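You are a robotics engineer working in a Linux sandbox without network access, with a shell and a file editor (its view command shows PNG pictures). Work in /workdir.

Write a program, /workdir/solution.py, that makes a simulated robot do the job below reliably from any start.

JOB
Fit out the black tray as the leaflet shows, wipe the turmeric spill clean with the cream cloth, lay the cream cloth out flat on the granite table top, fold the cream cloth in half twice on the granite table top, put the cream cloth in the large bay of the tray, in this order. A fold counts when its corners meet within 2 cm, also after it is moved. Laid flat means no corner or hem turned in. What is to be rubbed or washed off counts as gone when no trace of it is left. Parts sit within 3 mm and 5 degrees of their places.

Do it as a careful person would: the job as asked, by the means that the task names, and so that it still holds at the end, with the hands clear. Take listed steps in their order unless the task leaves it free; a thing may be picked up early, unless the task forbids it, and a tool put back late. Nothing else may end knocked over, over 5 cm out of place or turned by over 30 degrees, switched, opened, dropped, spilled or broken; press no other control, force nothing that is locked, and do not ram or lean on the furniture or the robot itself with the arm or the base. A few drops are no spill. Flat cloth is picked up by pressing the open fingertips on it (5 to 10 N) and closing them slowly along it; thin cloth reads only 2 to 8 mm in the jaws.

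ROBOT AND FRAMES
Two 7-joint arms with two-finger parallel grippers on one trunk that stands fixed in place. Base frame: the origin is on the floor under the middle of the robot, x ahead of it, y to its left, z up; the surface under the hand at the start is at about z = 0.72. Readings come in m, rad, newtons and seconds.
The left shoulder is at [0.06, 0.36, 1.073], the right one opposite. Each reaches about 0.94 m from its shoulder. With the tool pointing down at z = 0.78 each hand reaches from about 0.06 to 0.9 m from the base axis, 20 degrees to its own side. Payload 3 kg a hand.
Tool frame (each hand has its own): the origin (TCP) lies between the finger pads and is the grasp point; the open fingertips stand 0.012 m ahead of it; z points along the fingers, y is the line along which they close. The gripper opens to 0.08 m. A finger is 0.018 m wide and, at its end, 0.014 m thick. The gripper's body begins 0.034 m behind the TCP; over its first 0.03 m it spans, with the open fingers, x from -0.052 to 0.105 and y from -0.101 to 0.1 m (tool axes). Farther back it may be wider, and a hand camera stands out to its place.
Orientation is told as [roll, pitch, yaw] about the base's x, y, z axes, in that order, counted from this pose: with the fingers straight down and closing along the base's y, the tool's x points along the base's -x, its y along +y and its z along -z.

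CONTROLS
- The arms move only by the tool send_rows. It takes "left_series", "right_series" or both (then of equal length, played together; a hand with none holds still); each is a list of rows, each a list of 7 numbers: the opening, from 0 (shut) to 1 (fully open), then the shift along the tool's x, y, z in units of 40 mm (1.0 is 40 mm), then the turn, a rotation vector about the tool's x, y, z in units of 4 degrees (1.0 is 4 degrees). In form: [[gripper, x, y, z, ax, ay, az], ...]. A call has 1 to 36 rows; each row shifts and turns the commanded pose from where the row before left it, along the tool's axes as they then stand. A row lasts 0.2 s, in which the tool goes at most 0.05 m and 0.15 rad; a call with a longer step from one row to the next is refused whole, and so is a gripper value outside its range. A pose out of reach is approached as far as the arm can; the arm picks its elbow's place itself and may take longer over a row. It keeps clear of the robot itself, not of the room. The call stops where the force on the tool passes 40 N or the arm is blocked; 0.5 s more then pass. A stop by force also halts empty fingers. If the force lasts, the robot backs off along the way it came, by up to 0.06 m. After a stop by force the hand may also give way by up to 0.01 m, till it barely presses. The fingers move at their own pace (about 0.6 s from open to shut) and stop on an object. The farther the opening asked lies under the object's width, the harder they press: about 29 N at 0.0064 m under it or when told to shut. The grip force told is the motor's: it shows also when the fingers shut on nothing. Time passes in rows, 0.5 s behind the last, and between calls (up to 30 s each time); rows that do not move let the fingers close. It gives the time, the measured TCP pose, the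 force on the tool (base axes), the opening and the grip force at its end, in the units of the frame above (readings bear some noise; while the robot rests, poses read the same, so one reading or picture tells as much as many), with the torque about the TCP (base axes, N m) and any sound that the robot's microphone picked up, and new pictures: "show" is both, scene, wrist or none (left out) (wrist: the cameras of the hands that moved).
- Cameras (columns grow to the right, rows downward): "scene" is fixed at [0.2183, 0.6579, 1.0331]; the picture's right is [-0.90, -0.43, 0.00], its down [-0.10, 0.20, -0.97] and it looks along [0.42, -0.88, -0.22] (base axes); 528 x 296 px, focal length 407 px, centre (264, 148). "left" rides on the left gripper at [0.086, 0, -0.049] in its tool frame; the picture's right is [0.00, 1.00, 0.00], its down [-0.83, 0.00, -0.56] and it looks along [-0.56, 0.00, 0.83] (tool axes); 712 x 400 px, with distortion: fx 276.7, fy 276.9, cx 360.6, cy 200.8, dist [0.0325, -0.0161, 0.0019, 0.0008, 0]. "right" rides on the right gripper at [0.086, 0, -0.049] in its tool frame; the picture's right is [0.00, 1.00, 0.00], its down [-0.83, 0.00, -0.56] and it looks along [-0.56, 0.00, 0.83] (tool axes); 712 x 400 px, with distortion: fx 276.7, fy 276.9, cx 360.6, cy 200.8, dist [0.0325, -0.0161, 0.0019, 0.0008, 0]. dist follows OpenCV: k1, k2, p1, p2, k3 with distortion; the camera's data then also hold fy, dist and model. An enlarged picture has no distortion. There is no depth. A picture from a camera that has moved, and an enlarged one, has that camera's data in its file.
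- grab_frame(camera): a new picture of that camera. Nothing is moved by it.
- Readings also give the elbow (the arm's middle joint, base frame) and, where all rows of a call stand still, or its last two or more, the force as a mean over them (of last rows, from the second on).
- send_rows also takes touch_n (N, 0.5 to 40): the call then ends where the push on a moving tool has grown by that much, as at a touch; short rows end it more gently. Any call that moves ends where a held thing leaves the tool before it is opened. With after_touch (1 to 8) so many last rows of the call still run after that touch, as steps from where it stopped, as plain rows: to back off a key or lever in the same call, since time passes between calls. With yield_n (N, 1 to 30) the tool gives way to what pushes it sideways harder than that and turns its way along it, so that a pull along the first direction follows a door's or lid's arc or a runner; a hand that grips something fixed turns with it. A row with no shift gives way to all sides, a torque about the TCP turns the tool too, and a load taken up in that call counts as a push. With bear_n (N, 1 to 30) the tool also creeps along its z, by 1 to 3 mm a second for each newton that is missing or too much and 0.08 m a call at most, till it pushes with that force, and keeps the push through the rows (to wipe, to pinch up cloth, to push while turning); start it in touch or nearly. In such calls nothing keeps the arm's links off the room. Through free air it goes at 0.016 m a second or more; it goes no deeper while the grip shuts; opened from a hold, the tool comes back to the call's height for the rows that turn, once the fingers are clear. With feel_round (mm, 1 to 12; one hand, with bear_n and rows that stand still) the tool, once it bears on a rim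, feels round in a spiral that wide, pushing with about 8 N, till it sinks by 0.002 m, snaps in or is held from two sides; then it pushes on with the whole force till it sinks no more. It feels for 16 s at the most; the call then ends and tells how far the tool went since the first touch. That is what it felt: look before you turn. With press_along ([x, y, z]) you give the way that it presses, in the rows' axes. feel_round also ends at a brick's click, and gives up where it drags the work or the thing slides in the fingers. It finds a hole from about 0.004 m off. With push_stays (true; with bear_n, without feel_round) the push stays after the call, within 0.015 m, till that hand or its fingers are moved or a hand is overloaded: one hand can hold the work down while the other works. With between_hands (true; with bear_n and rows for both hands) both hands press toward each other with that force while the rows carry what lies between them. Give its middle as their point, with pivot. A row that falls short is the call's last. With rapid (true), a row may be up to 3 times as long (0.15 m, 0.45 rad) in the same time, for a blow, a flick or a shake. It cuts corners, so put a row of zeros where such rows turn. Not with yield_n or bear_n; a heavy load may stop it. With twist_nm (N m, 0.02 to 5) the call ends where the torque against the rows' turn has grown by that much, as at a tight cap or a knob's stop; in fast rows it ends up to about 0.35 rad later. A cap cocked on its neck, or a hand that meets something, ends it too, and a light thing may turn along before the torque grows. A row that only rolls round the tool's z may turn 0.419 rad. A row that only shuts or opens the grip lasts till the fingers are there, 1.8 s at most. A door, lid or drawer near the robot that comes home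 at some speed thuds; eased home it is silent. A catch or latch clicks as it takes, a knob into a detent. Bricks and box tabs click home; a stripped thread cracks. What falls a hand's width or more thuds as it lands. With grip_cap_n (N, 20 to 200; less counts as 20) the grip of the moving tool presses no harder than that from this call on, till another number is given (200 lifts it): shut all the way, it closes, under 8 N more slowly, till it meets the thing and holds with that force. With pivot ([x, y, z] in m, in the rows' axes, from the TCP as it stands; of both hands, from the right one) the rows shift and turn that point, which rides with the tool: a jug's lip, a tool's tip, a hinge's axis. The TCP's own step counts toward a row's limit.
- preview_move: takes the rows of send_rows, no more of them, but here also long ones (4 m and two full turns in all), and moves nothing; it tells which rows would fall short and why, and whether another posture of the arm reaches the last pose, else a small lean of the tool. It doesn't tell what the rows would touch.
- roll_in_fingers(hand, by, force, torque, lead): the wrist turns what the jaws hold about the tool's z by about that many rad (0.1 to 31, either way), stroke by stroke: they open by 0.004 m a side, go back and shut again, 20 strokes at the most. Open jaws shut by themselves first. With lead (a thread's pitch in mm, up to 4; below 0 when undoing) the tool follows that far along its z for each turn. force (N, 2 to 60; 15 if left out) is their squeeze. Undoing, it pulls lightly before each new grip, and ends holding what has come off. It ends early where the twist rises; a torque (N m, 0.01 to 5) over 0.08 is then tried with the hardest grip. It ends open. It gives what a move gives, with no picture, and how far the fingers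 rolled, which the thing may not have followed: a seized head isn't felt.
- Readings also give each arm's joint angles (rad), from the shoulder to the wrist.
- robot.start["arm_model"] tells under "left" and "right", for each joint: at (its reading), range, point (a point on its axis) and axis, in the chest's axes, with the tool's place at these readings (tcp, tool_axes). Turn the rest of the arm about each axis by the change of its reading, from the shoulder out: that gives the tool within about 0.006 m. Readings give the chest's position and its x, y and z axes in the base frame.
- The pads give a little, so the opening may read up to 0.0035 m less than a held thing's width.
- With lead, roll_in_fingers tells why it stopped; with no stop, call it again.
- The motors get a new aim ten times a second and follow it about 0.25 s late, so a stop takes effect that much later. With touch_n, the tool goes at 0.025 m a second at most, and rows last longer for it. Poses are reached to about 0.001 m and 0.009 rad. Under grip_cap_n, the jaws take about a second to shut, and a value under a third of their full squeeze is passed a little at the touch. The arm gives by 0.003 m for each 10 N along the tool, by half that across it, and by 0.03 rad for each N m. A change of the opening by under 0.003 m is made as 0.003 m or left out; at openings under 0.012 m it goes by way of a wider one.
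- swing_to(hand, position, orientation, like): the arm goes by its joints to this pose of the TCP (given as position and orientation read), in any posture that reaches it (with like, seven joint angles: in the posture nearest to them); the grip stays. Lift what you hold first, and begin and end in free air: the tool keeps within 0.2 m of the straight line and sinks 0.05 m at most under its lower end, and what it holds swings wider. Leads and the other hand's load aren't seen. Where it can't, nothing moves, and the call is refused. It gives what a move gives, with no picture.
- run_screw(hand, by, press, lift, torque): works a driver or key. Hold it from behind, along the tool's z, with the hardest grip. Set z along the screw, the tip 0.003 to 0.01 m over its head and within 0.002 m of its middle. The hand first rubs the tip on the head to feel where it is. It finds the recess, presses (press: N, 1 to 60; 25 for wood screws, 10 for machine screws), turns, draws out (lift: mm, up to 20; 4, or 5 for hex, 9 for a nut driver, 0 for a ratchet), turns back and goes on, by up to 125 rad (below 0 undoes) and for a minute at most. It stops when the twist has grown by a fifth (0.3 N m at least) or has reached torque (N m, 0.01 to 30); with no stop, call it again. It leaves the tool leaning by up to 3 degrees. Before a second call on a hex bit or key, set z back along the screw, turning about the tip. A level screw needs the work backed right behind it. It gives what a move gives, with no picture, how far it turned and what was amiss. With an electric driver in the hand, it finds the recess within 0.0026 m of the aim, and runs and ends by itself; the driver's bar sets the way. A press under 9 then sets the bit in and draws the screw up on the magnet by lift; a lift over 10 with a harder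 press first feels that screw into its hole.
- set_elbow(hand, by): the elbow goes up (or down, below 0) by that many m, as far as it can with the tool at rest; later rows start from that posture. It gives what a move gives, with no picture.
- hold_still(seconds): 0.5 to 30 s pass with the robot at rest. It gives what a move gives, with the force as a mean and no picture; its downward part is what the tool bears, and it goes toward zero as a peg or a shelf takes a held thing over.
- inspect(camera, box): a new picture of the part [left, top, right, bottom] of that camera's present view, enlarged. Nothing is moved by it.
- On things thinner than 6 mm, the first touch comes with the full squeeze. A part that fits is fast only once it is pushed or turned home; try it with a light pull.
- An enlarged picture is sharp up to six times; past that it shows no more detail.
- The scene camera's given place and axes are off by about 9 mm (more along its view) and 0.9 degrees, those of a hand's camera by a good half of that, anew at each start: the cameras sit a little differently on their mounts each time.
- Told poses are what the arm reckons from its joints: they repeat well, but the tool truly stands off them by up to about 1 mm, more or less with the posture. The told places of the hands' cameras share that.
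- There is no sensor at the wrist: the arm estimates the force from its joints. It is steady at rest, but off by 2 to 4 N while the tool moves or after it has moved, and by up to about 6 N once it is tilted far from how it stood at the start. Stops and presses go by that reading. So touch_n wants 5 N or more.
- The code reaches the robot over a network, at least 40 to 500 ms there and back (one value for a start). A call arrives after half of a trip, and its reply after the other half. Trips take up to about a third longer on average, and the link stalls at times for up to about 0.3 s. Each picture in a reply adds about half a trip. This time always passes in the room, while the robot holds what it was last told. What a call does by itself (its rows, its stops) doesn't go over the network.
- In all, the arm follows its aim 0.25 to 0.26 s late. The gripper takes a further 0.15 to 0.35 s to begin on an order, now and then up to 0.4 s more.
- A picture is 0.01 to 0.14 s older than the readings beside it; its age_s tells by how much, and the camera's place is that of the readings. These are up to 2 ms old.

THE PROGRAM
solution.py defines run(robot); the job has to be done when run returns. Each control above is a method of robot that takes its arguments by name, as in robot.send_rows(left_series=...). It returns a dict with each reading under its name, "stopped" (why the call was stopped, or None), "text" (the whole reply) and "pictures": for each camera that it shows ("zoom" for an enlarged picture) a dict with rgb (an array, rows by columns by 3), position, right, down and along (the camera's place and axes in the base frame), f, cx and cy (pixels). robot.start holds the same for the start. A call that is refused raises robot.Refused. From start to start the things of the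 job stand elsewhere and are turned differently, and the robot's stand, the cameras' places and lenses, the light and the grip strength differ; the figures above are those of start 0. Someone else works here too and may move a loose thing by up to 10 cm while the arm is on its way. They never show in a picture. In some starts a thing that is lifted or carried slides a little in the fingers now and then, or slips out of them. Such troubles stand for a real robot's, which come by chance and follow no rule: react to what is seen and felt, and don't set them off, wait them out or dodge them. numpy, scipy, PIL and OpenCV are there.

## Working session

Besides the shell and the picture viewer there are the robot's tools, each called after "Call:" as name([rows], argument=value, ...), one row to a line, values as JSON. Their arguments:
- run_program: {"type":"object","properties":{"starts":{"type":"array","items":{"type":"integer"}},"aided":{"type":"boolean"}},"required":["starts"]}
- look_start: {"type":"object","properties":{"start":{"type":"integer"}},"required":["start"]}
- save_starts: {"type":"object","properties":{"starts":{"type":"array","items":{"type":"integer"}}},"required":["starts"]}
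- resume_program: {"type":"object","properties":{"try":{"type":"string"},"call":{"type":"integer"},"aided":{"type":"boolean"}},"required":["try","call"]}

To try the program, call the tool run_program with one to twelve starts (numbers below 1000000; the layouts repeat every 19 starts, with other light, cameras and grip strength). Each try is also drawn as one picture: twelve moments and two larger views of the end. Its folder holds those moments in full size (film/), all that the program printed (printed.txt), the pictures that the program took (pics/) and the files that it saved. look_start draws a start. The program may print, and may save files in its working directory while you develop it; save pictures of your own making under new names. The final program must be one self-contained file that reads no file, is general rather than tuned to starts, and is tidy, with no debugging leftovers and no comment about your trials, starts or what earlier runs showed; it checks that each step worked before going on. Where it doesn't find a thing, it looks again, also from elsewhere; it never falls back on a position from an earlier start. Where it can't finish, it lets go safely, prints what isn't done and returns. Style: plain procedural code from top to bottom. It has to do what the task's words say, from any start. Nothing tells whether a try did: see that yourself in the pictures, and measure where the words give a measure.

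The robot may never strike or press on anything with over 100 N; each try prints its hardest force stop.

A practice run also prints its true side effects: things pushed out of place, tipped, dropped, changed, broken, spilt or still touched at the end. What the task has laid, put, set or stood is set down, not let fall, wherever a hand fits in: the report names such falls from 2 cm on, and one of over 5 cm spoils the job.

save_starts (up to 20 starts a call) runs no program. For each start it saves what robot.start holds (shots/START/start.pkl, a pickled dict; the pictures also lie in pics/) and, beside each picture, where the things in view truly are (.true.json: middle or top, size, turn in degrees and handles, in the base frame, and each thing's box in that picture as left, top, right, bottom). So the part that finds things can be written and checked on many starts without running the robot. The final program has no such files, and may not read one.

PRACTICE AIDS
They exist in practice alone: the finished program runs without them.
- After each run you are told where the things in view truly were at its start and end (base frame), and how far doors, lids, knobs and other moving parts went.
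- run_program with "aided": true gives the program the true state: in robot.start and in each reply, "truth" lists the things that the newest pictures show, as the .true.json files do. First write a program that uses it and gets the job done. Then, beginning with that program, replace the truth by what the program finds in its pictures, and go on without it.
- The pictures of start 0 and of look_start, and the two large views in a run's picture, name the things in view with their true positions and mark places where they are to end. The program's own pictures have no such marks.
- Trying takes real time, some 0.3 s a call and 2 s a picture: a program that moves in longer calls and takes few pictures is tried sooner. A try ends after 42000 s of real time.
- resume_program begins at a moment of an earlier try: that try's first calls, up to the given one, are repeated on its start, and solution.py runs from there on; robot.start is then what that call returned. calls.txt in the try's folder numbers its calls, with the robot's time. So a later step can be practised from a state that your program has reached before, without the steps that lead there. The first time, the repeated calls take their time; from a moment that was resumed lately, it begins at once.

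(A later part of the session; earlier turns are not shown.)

```bash
cd /workdir; sed -n 365,375p src/10_base.py; sed -n 1,45p src/20_find.py; cat src/40_see.py src/90_run.py
```

```text
        return np.r_[weights * np.concatenate(gaps) / 0.0007, guess / spread], np.concatenate(gaps)

    guess, weights = np.zeros(len(spread)), 0.05
    for tolerance in (0.004, 0.002, 0.001, 0.0005, 0.0005):
        guess = least_squares(lambda g: misfit(g)[0], guess, x_scale=spread, max_nfev=4).x
        weights = 1 / (1 + (misfit(guess)[1] / tolerance) ** 2)
    guess[:3] -= guess[6] * views[0]["axes"][2]
    rgb, seen = top_view(views[0], make_grid((0.55, 0.0), (0.15, 0.45), 0.003))
    colours = rgb[seen]
    level = colours.sum(1) / np.median(colours.sum(1))
    return guess[:6], np.median(colours[abs(level - 1) < 0.25], axis=0)


# ---------------------------------------------------------------- finding rigid things

# For each part: its size, how deep the fingertips take it, its seat in the tray's frame, and
# how far off the seat it may look. The pins centre the rack and the ring centres the tub.
# The tray's frame lies on the table under its middle, with x pointing to the small bay.
PARTS = {
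    "rack": {"size": (0.110, 0.052, 0.028), "depth": 0.008,
             "seat": (0.115, 0.037, 0.004), "play": 0.0035},
    "tub": {"size": (0.052, 0.052, 0.044), "depth": 0.015,
            "seat": (0.115, -0.063, 0.004), "play": 0.0035},
    "scourer": {"size": (0.095, 0.050, 0.020), "depth": 0.014,
                "seat": (0.115, 0.037, 0.032), "play": 0.0022},
}
TRAY_SIZE = np.array([0.32, 0.21, 0.026])
TRAY_RIM = np.array([0.1587, 0.104, 0.023])
LARGE_BAY, BAY_SIZE = np.array([-0.0425, 0.0, 0.004]), np.array([0.229, 0.202])
PARTITION = 0.0735
PINS = np.array([[0.115, 0.077, 0.015], [0.115, -0.003, 0.015]])
RING, RING_RADIUS = np.array([0.115, -0.063, 0.014]), 0.0308
LEAFLET_HALF, LEAFLET_SLOPE, LEAFLET_DEPTH, LEAFLET_HEIGHT = 0.21, 0.5, 0.195, 0.265

# Hue range in degrees, least saturation, least brightness.
COLOURS = {"rack": (40, 56, 0.45, 0.25), "tub": (66, 100, 0.38, 0.6),
           "scourer": (104, 150, 0.28, 0.12), "red": (335, 368, 0.45, 0.25)}


def hsv_of(rgb):
    return np.moveaxis(cv2.cvtColor(blur(rgb, 0.8), cv2.COLOR_RGB2HSV), 2, 0)


def coloured(rgb, name):
    hue, saturation, value = hsv_of(rgb)
    low, high, least_saturation, least_value = COLOURS[name]
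    return ((hue - low) % 360 < high - low) & (saturation > least_saturation) & (value > least_value)


def frame_on_table(xy, yaw):
    return at(xy, TABLE), spin(yaw)


def placed(frame, points):
    return frame[0] + np.asarray(points) @ frame[1].T



# ---------------------------------------------------------------- seeing cloth, spill and edge

SHEET = np.array([0.354, 0.279])        # the cloth, laid out
CLOTH_TOP = TABLE + 0.003
MAP = make_grid((0.58, 0.05), (0.39, 0.81), 0.0015)
CORNER_SIGNS = np.array([[1, 1], [-1, 1], [-1, -1], [1, -1]])


def warmth(rgb):
    """Cream, red and turmeric are warm; the granite, its shadows and its glare are not."""
    return rgb[..., 0] - rgb[..., 2]


def cloth_cells(view):
    """Which cells of the map a view shows as cloth, which as its red band, and which at all."""
    bare = {**view, "rgb": np.where(leaflet_shade(view, 0.004)[..., None], np.float32(1), view["rgb"])}
    rgb, seen = top_view(bare, MAP, CLOTH_TOP)
    red = coloured(rgb, "red") & seen
    rgb = blur(rgb, 0.8)
    warm = seen & (warmth(rgb) > 0.07 + 0.04 * rgb[..., 2])
    sure = morph(red | warm & (rgb[..., 2] > 1.35) & (warmth(rgb) > 0.19), cv2.MORPH_OPEN, 1)
    return warm & morph(sure, cv2.MORPH_DILATE, 5), red, seen


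def largest_sheet(cells):
    """The largest patch of cloth, with its black stripes filled in."""
    patches = blobs(morph(morph(cells, cv2.MORPH_CLOSE, 10), cv2.MORPH_OPEN, 1), 2000)
    return ndimage.binary_fill_holes(patches[0]) if patches else None


def middle_of(cells):
    points = to_world(MAP, np.argwhere(cells))
    return (points.min(0) + points.max(0)) / 2


def note_cloth(views):
    mask = largest_sheet(np.any([cloth_cells(view)[0] for view in views], axis=0))
    state["cloth"] = None if mask is None else middle_of(mask)


def look_down_on(spot, height=0.32):
    """A picture from above a spot on the table, by the hand on that side."""
    hand = "left" if spot[1] > 0.0 else "right"
    position, axes = at(spot, TABLE + height), tool(0, 0.3)
    position[0] = np.clip(position[0], 0.4, state["leaflet"][0][0] - 0.06)
    while not reachable(hand, position, axes) and position[0] > 0.4:
        position[:2] += 0.01 * unit(shoulder(hand)[:2] - position[:2])
    state["grip"][hand] = JAW
    travel({hand: (position, axes)})
    return look(hand)


def scan_cloth():
    """The cloth's outline, from as many views above it as it takes to see all of it."""
    places = [(0.55, 0.25), (0.55, -0.15), (0.5, 0.55), (0.7, 0.3), (0.55, -0.45)]
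    spot, mask = state["cloth"], None
    found, red, seen = np.zeros((3, *MAP["shape"]), bool)
    for _ in range(5):
        news = cloth_cells(look_down_on(places.pop(0) if spot is None else spot))
        found, red, seen = [old | new & ~seen for old, new in zip((found, red, seen), news)]
        mask, spot = largest_sheet(found), None
        if mask is None:
            continue
        cuts = blobs(morph(mask, cv2.MORPH_DILATE, 3) & ~seen, 4)
        if not cuts:
            break
        spot = middle_of(cuts[0])
    if mask is None:
        raise RuntimeError("the cloth was not found")
    state["cloth"] = middle_of(mask)
    return describe_cloth(mask, red)


def describe_cloth(mask, red):
    contour = max(cv2.findContours(mask.astype(np.uint8), cv2.RETR_EXTERNAL,
                                   cv2.CHAIN_APPROX_NONE)[0], key=len)
    inside, outside = (cv2.distanceTransform(cells.astype(np.uint8), cv2.DIST_L2, 5)
                       for cells in (mask, ~mask))
    return {"outline": to_world(MAP, contour[:, 0, ::-1]), "depth": (inside - outside) * MAP["step"],
            "centre": to_world(MAP, np.argwhere(mask).mean(0)),
            "red": to_world(MAP, np.argwhere(red & mask))}


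def depth_in(cloth, points):
    """How far points lie inside the cloth's outline."""
    cells = to_cells(MAP, np.reshape(points, (-1, 2)))
    return ndimage.map_coordinates(cloth["depth"], cells.T, order=1, mode="nearest")


def cloth_in_place(cloth, hand):
    """Whether a hand that hovers over the cloth still sees it where it was."""
    view = look(hand)
    found, _, seen = cloth_cells(view)
    distance = np.linalg.norm(grid_points(MAP) - view["position"][:2], axis=2)
    slant = distance / (view["position"][2] - TABLE)
    gone = ~morph(found | ~seen, cv2.MORPH_DILATE, 8) & (cloth["depth"] > 0.002 + 0.004 * slant)
    come = found & (cloth["depth"] < -0.01 - 0.025 * slant) & (cloth["depth"] > -0.11)
    log("unmoved", [int(np.sum(c & (slant < 2.2))) for c in (gone, come)])
    return np.sum((gone | come) & (slant < 2.2)) * MAP["step"] ** 2 < 0.0005


def outermost(points, way, band=0.002):
    """The middle of those points that reach farthest in a direction."""
    reach = points @ unit(way)
    return points[reach > reach.max() - band].mean(0) + 0.002 * unit(way)


def corners_of(cloth, yaw):
    """The outline's four corners, anticlockwise from the one ahead and to the left of a yaw."""
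    return np.array([outermost(cloth["outline"], way) for way in CORNER_SIGNS @ spin(yaw)[:2, :2].T])


def spot_corner(hand, corner, way):
    """Where a hand's camera now shows a corner that lay about there and points that way."""
    points = to_world(MAP, np.argwhere(cloth_cells(look(hand))[0]))
    points = points[np.linalg.norm(points - corner, axis=1) < 0.045]
    return outermost(points, way) if len(points) > 50 else corner


def spot_hem(hand, corner):
    """The y at which a hand's camera shows the right-hand hem that runs ahead from a corner."""
    grid = make_grid(corner + (0.025, 0), (0.012, 0.04), 0.0005)
    warm = warmth(top_view(look(hand), grid, CLOTH_TOP)[0]).mean(0)
    return to_world(grid, (0, np.sum(warm < (2 * warm[0] + warm[-1]) / 3)))[1]


def fit_sheet(cloth):
    """The yaw of the open sheet that best explains an outline, and where its corners would be."""
    best, most = None, -np.inf
    for yaw in np.radians(np.arange(0, 180, 1.5)):
        axes = spin(yaw)[:2, :2]
        outline, red = cloth["outline"][::2] @ axes, cloth["red"][::66] @ axes
        for signs in CORNER_SIGNS:
            centre = signs * (np.percentile(outline * signs, 97, axis=0) - SHEET / 2)
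            outside = (abs(outline - centre) - SHEET / 2).max(1)
            score = (np.exp(-(outside / 0.012) ** 2).sum() - 3 * np.sum(outside > 0.025)
                     + np.sum(abs(red[:, 1] - centre[1]) < 0.035))
            if score > most:
                best, most = (yaw, (centre + CORNER_SIGNS * SHEET / 2) @ axes.T), score
    return best


def shortfall(cloth, corner):
    """How far the outline stays back from where a corner should be, and the way out to it."""
    ways = circle(1.0, count=120)[:, :2]
    gaps = ways @ corner - (cloth["outline"] @ ways.T).max(0)
    return gaps.max(), ways[gaps.argmax()]


def bluntness(cloth, corner):
    """How far a corner falls short of the point where the hems beside it would meet."""
    first = np.linalg.norm(cloth["outline"] - corner, axis=1).argmin()
    outline = np.roll(cloth["outline"], -first, axis=0)
    normals, levels = [], []
    for half in np.array_split(outline, 2):
        hem = half[abs(np.linalg.norm(half - corner, axis=1) - 0.06) < 0.03]
        normals.append(np.linalg.svd(hem - hem.mean(0))[2][1])
        levels.append(normals[-1] @ hem.mean(0))
    return -depth_in(cloth, np.linalg.lstsq(np.array(normals), levels, rcond=None)[0])[0]


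def folded_yaw(cloth):
    """The direction from a folded cloth's open side to the red band on its first crease."""
    angle = np.radians(cv2.minAreaRect(cloth["outline"].astype(np.float32))[2])
    to_red = cloth["red"].sum(0) - len(cloth["red"]) * cloth["centre"]
    return max(angle + np.arange(4) * np.pi / 2, key=lambda yaw: direction(yaw) @ to_red)


def find_stain(view, spot, half, faintest):
    """The points of bare table round a spot that are tinted with turmeric."""
    cloth = morph(morph(cloth_cells(view)[0], cv2.MORPH_CLOSE, 10), cv2.MORPH_DILATE, 10)
    points = np.dstack([grid_points(MAP), np.full(MAP["shape"], TABLE)])
    tray = placed(state["tray"], standing_box(TRAY_SIZE * [1, 1, 2], 0.012))
    clear = view["clear"] & ~leaflet_shade(view, 0.015) & ~silhouette(view, tray)
    rgb, seen = sample({**view, "clear": clear}, points)
    bare = morph(seen, cv2.MORPH_ERODE, 3) & ~cloth & (abs(points[..., :2] - spot) < half).all(2)
    tint = blur(warmth(rgb) / np.maximum(rgb.mean(2), 1), 1.5)
    stained = bare & (tint > np.median(tint[bare]) + faintest)
    log("stain", stained.sum(), bare.sum(), np.percentile(tint[bare], [0, 1, 50, 99, 99.9, 100]))
    return points[morph(stained, cv2.MORPH_OPEN, 1)][:, :2]


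def find_table_edge():
    """The y of the table's left edge: only the top looks the same from two places."""
    grid = make_grid((0.47, 0.65), (0.08, 0.3), 0.001)
    edge, speckles = 0.6, []
    for x, back in ((0.45, 0.12), (0.51, 0.05), (0.47, 0.05), (0.51, 0.02), (0.46, 0.03)):
        travel({"left": (np.array([x, edge - back, TABLE + 0.17]), tool(0, 0.3))})
        rgb, seen = top_view(look("left"), grid)
        ripple = np.gradient(blur(np.log(rgb.mean(2) + 0.01), 1), axis=0)
        speckles.append(ripple.clip(-0.02, 0.02) * seen)
        if len(speckles) > 1:
            a, b = speckles[-2:]
            likeness = (a * b).sum(0) / np.sqrt((a * a).sum(0) * (b * b).sum(0) + 1e-12)
            best = np.percentile(likeness, 90)
            before, edge = edge, to_world(grid, (0, np.cumsum(likeness - 0.4 * best).argmax() + 1))[1]
            log("edge", edge, best)
            if len(speckles) > 2 and abs(edge - before) < 0.01 and best > 0.25:
                return edge
    raise RuntimeError("the table's edge was not found")


# ---------------------------------------------------------------- the job

def let_go_safely():
    """Lower whatever a hand still holds till it touches, and release it."""
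    for hand in HANDS:
        if state["grip"][hand] == 0 and opening(hand) > 0.001:
            position, axes = pose(hand)
            move(hand, at(position, STROKE + 0.005), tool(tool_yaw(axes)), speed=0.025, touch_n=7)
            let_go(hand, opening(hand) + 0.02)


def run(robot):
    state.clear()
    state.update(robot=robot, reading=robot.start, grip={hand: JAW for hand in HANDS},
                 mount={}, grey={}, tray=None, parts={}, seated=set(), fallen={})
    to_do = {"look round": calibrate, "fit out the tray": fit_out_tray, "wipe the spill": wipe_spill,
             "lay out and fold the cloth": fold_cloth, "put the cloth in the bay": stow}
    try:
        for name, step in list(to_do.items()):
            step()
            del to_do[name]
            dump_state(dict(fit_out_tray="fitted", wipe_spill="wiped", fold_cloth="fold2", stow="stowed").get(step.__name__, "begun"))
        print("The job is done.")
    except (RuntimeError, ValueError, robot.Refused) as trouble:
        log(_tb.format_exc())
        print(f"Stopped, because {trouble}. Not done: {'; '.join(to_do)}.")
        let_go_safely()
    park(*HANDS)
```

```bash
cd /workdir; cat src/50_cloth.py
```

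```text
# ---------------------------------------------------------------- handling the cloth

STROKE = TABLE + TIP + 0.005            # TCP height at which the fingertips catch a flap


def room():
    """The x of the leaflet's front and the y of the tray's left side."""
    front = placed(state["leaflet"], [(0, side * LEAFLET_HALF, 0) for side in (1, -1)])
    return front[:, 0].min(), placed(state["tray"], standing_box(TRAY_SIZE))[:, 1].max()


def has_room(point):
    """Whether the hands can work all round a point on the table."""
    front, tray_side = room()
    return 0.42 < point[0] < front - 0.2 and tray_side + 0.2 < point[1] < 0.4


def press_margin(hand, points):
    """How well a hand can press on all of some points; below zero it cannot."""
    spans = np.linalg.norm(np.array(points) - shoulder(hand)[:2], axis=1)
    return min(0.785 - spans.max(), 0.3 * (spans.min() - 0.33))


def best_hand(points):
    return max(HANDS, key=lambda hand: press_margin(hand, points))


def come_down(cloth, spots, height=TABLE + TIP + 0.006):
    """Lower hands to their spots (xy, axes, opening), unless the cloth has been moved."""
    for hand, (_, _, width) in spots.items():
        state["grip"][hand] = width
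    if not travel({hand: (at(xy, HOVER), axes) for hand, (xy, axes, _) in spots.items()}):
        return False
    return cloth_in_place(cloth, next(iter(spots))) and follow(
        {hand: [(at(xy, height), axes)] for hand, (xy, axes, _) in spots.items()}, 0.08, settle=1)


def within_reach(hand, point):
    home = shoulder(hand)[:2]
    return home + (point - home) * min(1, 0.775 / np.linalg.norm(point - home))


def slide_cloth(cloth, route, width=0.06, force=8):
    """Press two fingertips on the cloth and take it along a route of (xy, turn so far)."""
    hand = best_hand([xy for xy, _ in route])
    bearing = heading((route[0][0] + route[-1][0]) / 2 - shoulder(hand)[:2])
    axes = tool(bearing - SIDE[hand] * np.pi / 4 - route[-1][1] / 2)
    if not come_down(cloth, {hand: (route[0][0], axes, width)}):
        return False
    play({hand: [pose(hand)] * 5}, bear_n=force)
    height = pose(hand)[0][2]
    arrived = follow({hand: [(at(xy, height), spin(turn) @ axes) for xy, turn in route[1:]]},
                     speed=0.12, bear_n=force)
    state["cloth"] = pose(hand)[0][:2] + spin(route[-1][1])[:2, :2] @ (state["cloth"] - route[0][0])
    return arrived


def shift_cloth(cloth, mark, goal, turn):
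    """Slide the cloth so that a mark on it comes to a goal, or as near as one hand can."""
    start = cloth["centre"]
    if depth_in(cloth, start)[0] < 0.045:
        start = to_world(MAP, np.unravel_index(cloth["depth"].argmax(), MAP["shape"]))
    start = np.maximum(start, (0, room()[1] + 0.06))
    end = goal + spin(turn)[:2, :2] @ (start - mark)
    if press_margin(best_hand([start, end]), [start, end]) < 0:
        end = np.array([0.55, 0.05])
    home = shoulder(best_hand([start, end]))[:2]
    halfway = (start + end) / 2 - home
    halfway *= max(1, min(0.46 / np.linalg.norm(halfway), 1 + 0.4 * np.linalg.norm(end - start)))
    width = np.clip(2 * depth_in(cloth, start)[0] - 0.05, 0.0, 0.06)
    slide_cloth(cloth, [(start, 0), (home + halfway, turn / 2), (end, turn)], width)


def stroke_open(cloth, way, depth):
    """Sweep the fingertips outward under a turned-in corner."""
    fold = outermost(cloth["outline"], way, 0.012)
    start, end = fold - (depth + 0.005) * way, fold + 0.8 * depth * way
    hand = best_hand([start, end])
    yaw = easy_yaw(hand, fold, heading(way))
    if come_down(cloth, {hand: (start, tool(yaw), 0.004)}, STROKE):
        move(hand, at(end, STROKE), speed=0.12)
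        state["cloth"] = state["cloth"] + 0.5 * depth * way


def bar(stations, speed=0.2, **options):
    """Move both hands as the ends of a bar, through stations (middle, z, way, span, lean)."""
    return follow({hand: [(at(middle + SIDE[hand] * span / 2 * left_of(direction(way)), z),
                           tipped(tool(way - SIDE[hand] * np.pi / 2), direction(way), lean))
                          for middle, z, way, span, lean in stations] for hand in HANDS},
                  speed, **options)


def bar_now():
    left, right = (pose(hand)[0][:2] for hand in HANDS)
    return (left + right) / 2, heading(left - right) - np.pi / 2, np.linalg.norm(left - right)


def swing_cloth(cloth, goal, turn):
    """Slide and turn the open cloth with both hands, which leaves no ripples in it."""
    span, way = 0.22, -turn / 2
    spots = {hand: (cloth["centre"] + SIDE[hand] * span / 2 * left_of(direction(way)),
                    tool(way - SIDE[hand] * np.pi / 2), 0.04) for hand in HANDS}
    if (depth_in(cloth, [xy for xy, _, _ in spots.values()]).min() < 0.035
            or min(press_margin(hand, [spots[hand][0]]) for hand in HANDS) < 0):
        shift_cloth(cloth, cloth["centre"], goal, turn)
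    elif come_down(cloth, spots):
        play({hand: [pose(hand)] * 5 for hand in HANDS}, bear_n=8)
        bar([(cloth["centre"] + share * (goal - cloth["centre"]), pose("left")[0][2],
              way + share * turn, span, 0) for share in np.arange(1, 7) / 6], speed=0.12, bear_n=8)
        state["cloth"] = goal


def pinch_up(cloth, spots, height=TABLE + TIP + 0.006):
    """Pinch up the cloth with some hands at their spots (xy, axes, opening); all or none."""
    if not come_down(cloth, spots, height):
        return False
    width = max(map(opening, spots))
    play({hand: [pose(hand)] * 6 for hand in spots}, bear_n=8, grip_cap_n=200)
    for _ in range(3):
        if set_jaws(spots, 0.0, rows=int(max(map(opening, spots)) / 0.006) + 2, bear_n=8):
            break
    log("WIDTH", *map(opening, spots))
    if all(map(holds_cloth, spots)):
        follow({hand: [(pose(hand)[0] + 0.015 * UP, pose(hand)[1])] for hand in spots}, speed=0.06)
    log("WIDTH", *map(opening, spots))
    if all(map(holds_cloth, spots)):
        return True
    set_jaws(spots, width, rows=1)
    return False


def pinch_corners(cloth, left, right, inset, ahead, width):
    """Pinch up the cloth beside two corners, so far ahead of them."""
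    across = unit(left - right)
    return pinch_up(cloth, {hand: (corner - SIDE[hand] * inset * across - ahead * left_of(across),
                                   tool(heading(-SIDE[hand] * across)), width)
                            for hand, corner in zip(HANDS, (left, right))})


def lay_down():
    """Set down whatever the hands still hold of the cloth, drawing it out as it sinks."""
    holding = [hand for hand in HANDS if holds_cloth(hand)]
    if holding:
        x, _, z = pose(holding[0])[0]
        step = np.array([np.clip(room()[0] - 0.16 - x, 0, z - STROKE), 0, STROKE + 0.02 - z])
        follow({hand: [(pose(hand)[0] + step, pose(hand)[1])] for hand in holding}, speed=0.15)
        state["cloth"] = pose(holding[0])[0][:2] - step[:2] / 2
    set_jaws(HANDS, 0.05, rows=1)


def hang_and_drape():
    """Let the cloth hang open from both hands, then draw it out on the table, held hem first."""
    middle, way, span = bar_now()
    top = np.array([min(0.75, room()[0] - 0.08), middle[1]])
    stations = [(middle + 0.08 * direction(way), TABLE + 0.16, way, span, 0)]
    for back, height, lean in ((0.04, 0.36, 0), (0, 0.36, 0), (0.04, 0.325, 0), (0.12, 0.27, 0),
                               (0.31, 0.06, 0.5), (0.345, 0.04, 0.5), (0.345, 0.1, 0.25)):
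        stations.append((top - (back, 0), TABLE + height, 0, span + 0.002, lean))
    if bar(stations[:3], settle=4) and bar(stations[3:-1], settle=1):
        set_jaws(HANDS, 0.05, rows=1)
        bar(stations[-1:], speed=0.12)
        state["cloth"] = top - (0.2, 0)
    else:
        lay_down()


# ---------------------------------------------------------------- wiping

def plan_wipe(cloth, low, high):
    """Where to press on the cloth and how to turn it, so that it stays clear of everything
    while that point goes over a box on the table."""
    front, tray_side = room()
    points = to_world(MAP, 7 * np.argwhere(cloth["depth"][::7, ::7] > 0.55 * cloth["depth"].max()))
    options = []
    for turn in np.linspace(-1.6, 1.6, 17):
        reach = (cloth["outline"][::6] - points[:, None]) @ spin(turn)[:2, :2].T
        excess = np.c_[high[0] + reach[..., 0].max(1) - front + 0.02,
                       (0.29, tray_side + 0.02) - low - reach.min(1)]
        costs = (5 * excess.clip(0).sum(1) + np.linalg.norm(points - cloth["centre"], axis=1)
                 + 0.01 * abs(turn))
        options.append((costs.min(), points[costs.argmin()], turn))
    log("wipe plan", min(options, key=lambda option: option[0]), cloth["centre"], low, high)
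    return min(options, key=lambda option: option[0])[1:]


def scrub(low, high):
    """Rub the cloth to and fro over a box on the table, then slide it off to the left."""
    xs = np.linspace(low[0], high[0], int((high[0] - low[0]) / 0.02) + 2)
    lanes = [np.array([x, y]) for x in xs for y in (high[1], low[1], high[1])]
    hand = "left" if press_margin("left", lanes) > 0 else best_hand(lanes)
    aside = within_reach(hand, np.array([0.56, high[1] + 0.17]))
    for _ in range(5):
        cloth = scan_cloth()
        press, turn = plan_wipe(cloth, low, high)
        if press_margin(hand, [press]) < 0:
            shift_cloth(cloth, press, (lanes[0] + aside) / 2, turn)
        elif slide_cloth(cloth, [(press, 0)] + [(xy, turn) for xy in lanes + [aside]], 0.03, 15):
            return
    raise RuntimeError("the cloth could not be rubbed over the spill")


def wipe_spill():
    for spot in ((0.58, room()[1] + 0.22), (0.6, 0.25), (0.6, -0.25), (0.42, 0.0)):
        stain = find_stain(look_down_on(spot), spot, (0.2, 0.3), 0.12)
        if len(stain) > 100:
            break
    else:
        raise RuntimeError("the spill was not found")
    stain = stain[np.linalg.norm(stain - np.median(stain, axis=0), axis=1) < 0.12]
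    spot, half = (stain.min(0) + stain.max(0)) / 2, np.ptp(stain, axis=0) / 2 + 0.04
    for _ in range(4):
        scrub(stain.min(0) - 0.015, stain.max(0) + 0.015)
        stain = find_stain(look_down_on(spot, 0.18), spot, half, 0.07)
        if not len(stain):
            return
    raise RuntimeError("traces of the spill are left")


# ---------------------------------------------------------------- laying the cloth flat

def work_place():
    """Where the open cloth can be turned right round."""
    front, tray_side = room()
    return np.array([min(0.585, front - 0.26), max(0.1, tray_side + 0.3)])


def lies_flat(cloth, yaw):
    """Whether the cloth shows sides of full length and four sharp corners."""
    corners = corners_of(cloth, yaw)
    sides = np.linalg.norm(corners - np.roll(corners, -1, axis=0), axis=1)
    log("flat", np.round(1000 * (sides - np.tile(SHEET, 2))), (sides > 0.15).all() and np.round([1000 * bluntness(cloth, c) for c in corners]), corners.round(3).tolist())
    return ((sides > np.tile(SHEET, 2) - 0.018).all()
            and max(bluntness(cloth, corner) for corner in corners) < 0.0115)


def open_by_hem(cloth, yaw, ideal, may_stroke):
    """Take one step toward hanging the cloth by its best hem; tells which step it was."""
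    front, tray_side = room()
    corners = corners_of(cloth, yaw)
    lacks = [shortfall(cloth, corner) for corner in ideal]
    turns = [wrap(np.pi / 2 - heading(ideal[i - 1] - ideal[i])) for i in range(4)]
    right = min(range(4), key=lambda i: max(lacks[i - 1][0], lacks[i][0], 0.02)
                + 0.04 * (i % 2) + 0.002 * abs(turns[i]))
    hem, turn = (ideal[right - 1] + ideal[right]) / 2, turns[right]
    goal = np.array([min(0.47, front - 0.375), max(0.04, tray_side + 0.24)])
    depth, way = max(lacks[right - 1], lacks[right], key=lambda lack: lack[0])
    wide_open = max(lack for lack, _ in lacks) < 0.1
    if depth > 0.035 and may_stroke and has_room(outermost(cloth["outline"], way, 0.012)):
        stroke_open(cloth, way, min(depth + 0.01, 0.1))
        return "stroke"
    if abs(turn) > (0.35 if wide_open else 1.7):
        swing_cloth(cloth, work_place(), np.clip(turn, -1.75, 1.75))
    elif np.abs((hem - goal) * (1, 0.5)).max() > 0.025 or abs(turn) > 0.35:
        if wide_open:
            swing_cloth(cloth, goal + spin(turn)[:2, :2] @ (cloth["centre"] - hem), turn)
        else:
            shift_cloth(cloth, hem, goal, turn)
    elif pinch_corners(cloth, *spread_apart(corners[right - 1], corners[right]), 0.016, 0.028, 0.045):
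        hang_and_drape()
        return "drape"
    return None


def spread_apart(left, right):
    """Two points, moved apart if need be so that there is room for both hands."""
    more = max(0, 0.16 - np.linalg.norm(left - right)) / 2 * unit(left - right)
    return left + more, right - more


def lay_flat():
    """Open the cloth out, its length across the robot's front; gives its outline."""
    strokes = 0
    for _ in range(24):
        cloth = scan_cloth()
        yaw, ideal = fit_sheet(cloth)
        turn = wrap(np.pi / 2 - yaw + 0.3, np.pi) - 0.3
        log("sheet", cloth["centre"], yaw, [round(shortfall(cloth, c)[0], 3) for c in ideal], strokes)
        if not lies_flat(cloth, yaw):
            step = open_by_hem(cloth, yaw, ideal, strokes < 2)
            strokes = 0 if step == "drape" else strokes + (step == "stroke")
        elif np.abs((cloth["centre"] - work_place()) * (1, 0.6)).max() > 0.025 or abs(turn) > 0.18:
            swing_cloth(cloth, work_place(), turn)
        else:
            return cloth
    raise RuntimeError("the cloth would not lie flat")
```

```bash
cd /workdir; cat src/60_fold.py; dev/build.sh dev/drop.py; python3 dev/undef.py
```

```text
# ---------------------------------------------------------------- folding

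OUTWARD = np.array([0.0, 1.0])          # over the table's left edge, the only one with room
CLAMP_ROLL = 1.1
STRIP = np.array([0.138, 0.36])         # the cloth folded once, across and along the red band
STACK = np.array([0.141, 0.18])         # and folded twice
STACK_HOLD = -0.022                     # it is held this far from its middle, toward its corners


def has_size(cloth, size, slack):
    """Whether a folded cloth's sides are as long as they are when its corners meet."""
    corners = corners_of(cloth, folded_yaw(cloth))
    sides = np.linalg.norm(corners - np.roll(corners, -1, axis=0), axis=1)
    log("size", np.round(1000 * (sides - np.tile(size, 2))))
    return (abs(sides - np.tile(size, 2)) < np.tile(slack, 2)).all()


def fold_once(cloth):
    """Carry the far corners over onto the near ones and stroke them down."""
    far_left, left, right, far_right = corners_of(cloth, 0)
    if not pinch_corners(cloth, far_left, far_right, 0.02, -0.017, 0.04):
        return False
    span = SHEET[0] - 0.044
    rising = ((0.1, 0.053, 0), (0.3, 0.09, -0.05), (0.62, 0.097, -0.12))
    falling = ((0.52, 0.071, -0.24), (1, 0.032, -0.3))
    for arc in (rising, falling):
        if arc is falling:
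            left, right = spot_corner("left", left, (-1, 1)), spot_corner("right", right, (-1, -1))
            log("near", left, right)
        start, start_way, _ = bar_now()
        hem, way = (left + right) / 2, heading(left - right) - np.pi / 2
        end = hem + spin(way)[:2, :2] @ (0.036, -0.002)
        if not bar([(start + share * (end - start), TABLE + height,
                     start_way + share * (way - start_way), span, lean)
                    for share, height, lean in arc], speed=0.12, settle=1):
            lay_down()
            return False
    set_jaws(HANDS, JAW, rows=1)
    bar([(end - 0.01 * direction(way), HOVER, way, span, -0.15)], speed=0.1)
    peek("rel1")
    state["grip"].update(left=0.0, right=0.0)
    stroke = ([(0.08, HOVER)] + [(0.08, STROKE)] * 3
              + [(-0.012, STROKE), (-0.02, STROKE + 0.01), (-0.02, HOVER)])
    bar([(hem + inside * direction(way), z, way, SHEET[0] - 0.03, 0) for inside, z in stroke], speed=0.08)
    state["cloth"] = hem + STRIP[0] / 2 * direction(way)
    peek("s"); dump_state("fold1")
    return True


def edge_pose(xy, height, roll):
    """The left hand with its fingertips over a point and its wrist tipped to the left."""
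    return tips_at(at(xy, TABLE + height), tipped(tool(), OUTWARD, roll))


def clamp_pose(spot, width):
    """The left hand at the table's edge; as its jaws shut, the lower finger rises beside the edge."""
    position, axes = edge_pose(spot, 0.003, CLAMP_ROLL)
    sunk = np.sin(CLAMP_ROLL) - 0.34
    return position - width * (axes[:, 1] / 2 + sunk * UP), axes, width


def clamp_spot():
    """Where along the table's edge the left hand can come in from outside."""
    y = find_table_edge() + 0.005
    for x in np.arange(0.52, 0.39, -0.01):
        if reachable("left", *clamp_pose((x, y + 0.075), JAW)[:2]):
            break
    return np.array([x, y])


def reach_edge(cloth, spot, width, **other_hand):
    """Bring the open jaws round the cloth where it sticks out over the table's edge."""
    position, axes, state["grip"]["left"] = clamp_pose(spot, width)
    outside = position + at(0.055 * OUTWARD, 0)
    return (travel({"left": (at(outside, TABLE + 0.1), axes), **other_hand})
            and cloth_in_place(cloth, "left") and move("left", outside, axes)
            and move("left", position, axes, speed=0.08, settle=1))


def clamp(spot, width):
    """Shut the jaws flat on all layers of the cloth."""
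    play({"left": [clamp_pose(spot, width * max(0, 1 - row / 7)) for row in range(1, 11)]})
    log("WIDTH", opening("left"))
    return holds_cloth("left")


def leave_edge(spot, width):
    """Take the empty hand back out from under the cloth and up."""
    if pose("left")[0][2] < HOVER:
        position, axes, state["grip"]["left"] = clamp_pose(spot + 0.055 * OUTWARD, width)
        follow({"left": [(position, axes), (at(position, TABLE + 0.1), axes)]}, speed=0.08)


def withdraw(width):
    """Open the jaws a little and draw them off the cloth backward."""
    set_jaws(["left"], width, rows=2)
    position, axes = pose("left")
    move("left", position - 0.04 * axes[:, 2], speed=0.08)


def fold_again():
    """Slide one end of the strip over the table's edge, take it there and lay it on the other."""
    spot, inset, length = state["spot"], 0.063, None
    for _ in range(8):
        cloth = scan_cloth()
        if length is None and not has_size(cloth, STRIP, (0.012, 0.017)):
            return False
        _, outer, inner, _ = corners_of(cloth, folded_yaw(cloth))
        length = length or np.linalg.norm(outer - inner)
        goal = spot + (-inset, 0.017 - length)
        turn = wrap(np.pi / 2 - heading(outer - inner))
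        log("strip", inner - goal, turn, length)
        if np.abs(inner - goal).max() > 0.005 or abs(turn) > 0.035:
            shift_cloth(cloth, inner, goal, turn)
            continue
        start = np.array([outer[0] + inset, spot[1]])
        lookout = at(inner + (0.02, -0.15), TABLE + 0.2), tool(0, 0.4)
        if reach_edge(cloth, start, 0.06, right=lookout):
            # The right camera watches how far the closing jaws draw the strip in.
            drawn = -spot_hem("right", inner)
            if clamp(start, 0.06):
                drawn += spot_hem("right", inner)
                break
        leave_edge(start, 0.06)
    else:
        return False
    log("drawn", drawn)
    park("right")
    end = inner + (inset, 0.023 + 2 * drawn)
    arc = [edge_pose(start + share * (end - start), height, roll)
           for share, height, roll in ((0.01, 0.022, 0.9), (0.06, 0.045, 0.5), (0.16, 0.062, 0),
                                       (0.32, 0.07, -0.45), (0.55, 0.07, -0.7), (0.85, 0.055, -0.7),
                                       (1, 0.031, -0.6))]
    follow({"left": arc}, speed=0.1)
    peek("arc")
    withdraw(0.025)
    state["cloth"] = inner + STACK / 2
    return has_size(scan_cloth(), STACK, (0.02, 0.02))


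def fold_cloth():
    """Lay the cloth out flat and fold it twice; a fold that went askew is shaken out again."""
    if "spot" not in state:
        state["spot"] = clamp_spot()
    dump_state("edge")
    for _ in range(4):
        cloth = lay_flat()
        dump_state("flat")
        if fold_once(cloth) and fold_again():
            return
    raise RuntimeError("the corners of the folded cloth would not meet")


# ---------------------------------------------------------------- stowing

def slide_tray(goal):
    """Take the tray by its left rim and slide it past the leaflet to a frame; gives a view of it."""
    handle, corners = np.array([0.0, 0.103, 0.024]), standing_box(TRAY_SIZE)
    for _ in range(4):
        tray = state["tray"]
        lane = min(tray[0][0], goal[0][0])
        frames = [tray, *[(at((lane, end[0][1]), TABLE), end[1]) for end in (tray, goal)], goal]
        route = [(placed(frame, handle), frame[1] @ tool()) for frame in frames]
        view = look_from("right", placed(tray, (-0.07, 0.07, 0.11)), tray[1] @ tool(0, 0.4))
        if tray_in_place(view):
            state["grip"]["right"] = 0.02
            move("right", route[0][0] + 0.025 * UP, route[0][1], speed=0.12, settle=1)
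            if move("right", route[0][0], speed=0.03, touch_n=10):
                set_jaws(["right"], 0.0, rows=2, grip_cap_n=25)
            log("WIDTH", opening("right"))
            if 0.001 < opening("right") < 0.008:
                follow({"right": route[1:]}, speed=0.09, settle=1)
                position, yaw = pose("right")[0], tool_yaw(pose("right")[1])
                state["tray"] = frame_on_table(position - spin(yaw) @ handle, yaw)
            let_go("right", 0.02)
        state["grip"]["right"] = JAW
        view = locate_tray(close=False)
        log("tray off", placed(state["tray"], PINS[0]) - placed(goal, PINS[0]))
        if abs(placed(state["tray"], corners) - placed(goal, corners)).max() < 0.02:
            return view
    raise RuntimeError("the tray could not be slid to its place")


def take_stack():
    """Slide the folded cloth till its open side sticks out over the table's edge; take it there."""
    spot, width = state["spot"], None
    for _ in range(10):
        cloth = scan_cloth()
        centre, turn = cloth["centre"], wrap(-np.pi / 2 - folded_yaw(cloth))
        x, y = ((cloth["outline"] - centre) @ spin(-turn)[:2, :2]).T
        sides = y[abs(x - STACK_HOLD) < 0.012]
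        width = width or np.ptp(sides)
        goal = spot + (-STACK_HOLD, 0.024 - width - sides.min())
        log("stack", centre - goal, turn, width)
        if abs(turn) > 0.3:
            clear = np.minimum(centre, spot - (0, 0.15))
            slide_cloth(cloth, [(centre, 0), (clear, turn / 2), (spot - (0, 0.13), turn)])
        elif np.abs((centre - goal) * (0.3, 1)).max() > 0.004 or abs(turn) > 0.08:
            slide_cloth(cloth, [(centre, 0), (goal, turn)])
        else:
            start = np.array([centre[0] + STACK_HOLD, spot[1]])
            dump_state("overhang")
            if reach_edge(cloth, start, JAW) and clamp(start, JAW):
                return start
            leave_edge(start, JAW)
    raise RuntimeError("the folded cloth could not be taken up")


def lay_in_bay(start):
    """Turn the held cloth over toward the tray, draw it in over the rim and set it down."""
    tray, lane = state["tray"], LARGE_BAY[0] + STACK_HOLD + 0.006
    rising = ((0.003, 0.025, 0.9), (0.017, 0.05, 0.5), (0.045, 0.075, 0), (0.09, 0.1, -0.3))
    falling = ((0.17, 0.1, -0.5), (0.09, 0.085, -0.7), (0.01, 0.058, -0.7), (-0.031, 0.035, -0.6))
    path = ([edge_pose(start - (0, y), height, roll) for y, height, roll in rising]
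            + [edge_pose(placed(tray, (lane, y, 0)), height, roll) for y, height, roll in falling])
    peek("held")
    follow({"left": path}, speed=0.1)
    log("WIDTH", opening("left")); peek("in")
    state["cloth"] = pose("left")[0][:2] + 0.04 * OUTWARD
    withdraw(0.028)


def bay_gap(points):
    """How far points on the table lie outside the large bay."""
    points = within(state["tray"], np.insert(points, 2, TABLE, axis=1)) - LARGE_BAY
    return (abs(points[:, :2]) - BAY_SIZE / 2).max(1)


def is_stowed(cloth):
    log("bay", bay_gap(cloth["outline"]).max())
    return bay_gap(cloth["outline"]).max() < 0.008 and has_size(cloth, STACK, (0.024, 0.026))


def draw_off_tray():
    """Pinch up a cloth that came to lie badly, and draw it to the left till it is off the tray."""
    for _ in range(5):
        cloth = scan_cloth()
        if bay_gap(cloth["outline"]).min() > 0.04:
            return
        points = to_world(MAP, np.argwhere(cloth["depth"] > 0.4 * cloth["depth"].max()))
        spot = points[np.argmax(20 * np.minimum(abs(bay_gap(points)), 0.042) - points[:, 1])]
        if pinch_up(cloth, {"left": (spot, tool(), 0.04)}, TABLE + TIP + 0.016):
            end = np.array([0.52, min(spot[1] + 0.42, state["spot"][1] - 0.12)])
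            way = [at(spot, TABLE + 0.13), at(end - (0, 0.1), TABLE + 0.13), at(end, STROKE + 0.01)]
            follow({"left": [(position, tool()) for position in way]}, speed=0.12)
            state["cloth"] = pose("left")[0][:2] - 0.06 * OUTWARD
            set_jaws(["left"], 0.05, rows=1)


def stow():
    """Only the left hand can take the folded cloth, and it does not reach the tray: so the tray
    is drawn near for that and then put back."""
    for last in (False, False, True):
        state["grip"]["right"] = JAW
        locate_tray(close=False)
        home = state["tray"]
        near = min(0.6, room()[0] - 0.19), min(0.0, state["cloth"][1] - 0.27)
        slide_tray(frame_on_table(near, 0.0))
        try:
            lay_in_bay(take_stack())
            stays = last or is_stowed(scan_cloth())
            if not stays:
                draw_off_tray()
        finally:
            locate_tray(close=False)
            view = slide_tray(home)
        if stays:
            break
        fold_cloth()
    state["parts"] = {name: seat_of(name) for name in PARTS}
    for name in ("tub", "scourer"):
        if not part_is_seated(name, view, 0.006):
            state["seated"].remove(name)
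            fit_part(name)
    state["cloth"] = placed(state["tray"], LARGE_BAY)[:2]
    if not is_stowed(scan_cloth()):
        raise RuntimeError("the cloth did not come to lie folded in the bay")
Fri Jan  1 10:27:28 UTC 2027
unused set()
```

Call:
run_program(starts=[418,421], aided=true)

```text
start 418: the program ran to its end; ended at 156 s after 86 calls; force stops 0; side effects: none; picture: runs/087_start418/film.png
truly, at the start (base frame, m): yellow rack middle [0.742, -0.272, 0.734], turned -100.0 degrees; white soap tub middle [0.706, -0.069, 0.742], turned -57.0 degrees; green scourer middle [0.601, -0.287, 0.73], turned 88.0 degrees; cream cloth middle [0.582, 0.195, 0.725], its own corners [[0.594, 0.227, 0.725], [0.382, 0.143, 0.724], [0.515, 0.233, 0.722], [0.785, 0.244, 0.721]], 57% lying open; turmeric spill middle [0.59, -0.15, 0.72], turned -90.0 degrees; granite table top top [0.65, -0.15, 0.72], turned -90.0 degrees; large bay of the tray top [0.602, -0.485, 0.724], turned -90.0 degrees; black tray middle [0.645, -0.485, 0.733], turned -90.0 degrees
truly, at the end (base frame, m): yellow rack middle [0.589, -0.215, 0.734], turned -103.0 degrees; white soap tub middle [0.706, -0.069, 0.742], turned -57.0 degrees; green scourer middle [0.527, -0.258, 0.73], turned 78.0 degrees; cream cloth middle [0.582, 0.195, 0.725], its own corners [[0.594, 0.227, 0.725], [0.382, 0.143, 0.724], [0.515, 0.233, 0.722], [0.785, 0.244, 0.721]], 57% lying open; turmeric spill middle [0.59, -0.15, 0.72], turned -90.0 degrees; granite table top top [0.65, -0.15, 0.72], turned -90.0 degrees; large bay of the tray top [0.602, -0.485, 0.724], turned -90.0 degrees; black tray middle [0.645, -0.485, 0.733], turned -90.0 degrees; leaflet middle [0.934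, -0.135, 0.853], turned -96.0 degrees
rack the rack would not sit in its place

start 421: the program ran to its end; ended at 184 s after 126 calls; force stops 0; side effects: none; picture: runs/087_start421/film.png
truly, at the start (base frame, m): yellow rack middle [0.659, -0.189, 0.734], turned -89.0 degrees; white soap tub middle [0.586, -0.081, 0.742], turned 144.0 degrees; green scourer middle [0.732, -0.041, 0.73], turned -5.0 degrees; cream cloth middle [0.632, 0.263, 0.725], its own corners [[0.646, 0.295, 0.725], [0.431, 0.216, 0.724], [0.567, 0.303, 0.722], [0.837, 0.307, 0.721]], 57% lying open; turmeric spill middle [0.64, -0.05, 0.72], turned -90.0 degrees; granite table top top [0.7, -0.05, 0.72], turned -90.0 degrees; large bay of the tray top [0.652, -0.385, 0.724], turned -90.0 degrees; black tray middle [0.695, -0.385, 0.733], turned -90.0 degrees
truly, at the end (base frame, m): yellow rack middle [0.812, -0.348, 0.738], turned -90.0 degrees; white soap tub middle [0.812, -0.448, 0.746], turned 180.0 degrees; green scourer middle [0.812, -0.347, 0.762], turned 90.0 degrees; cream cloth middle [0.632, 0.263, 0.725], its own corners [[0.646, 0.295, 0.725], [0.431, 0.216, 0.724], [0.567, 0.303, 0.722], [0.837, 0.307, 0.721]], 57% lying open; turmeric spill middle [0.64, -0.05, 0.72], turned -90.0 degrees; granite table top top [0.7, -0.05, 0.72], turned -90.0 degrees; large bay of the tray top [0.654, -0.385, 0.724], turned -90.0 degrees; black tray middle [0.697, -0.385, 0.733], turned -90.0 degrees
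```

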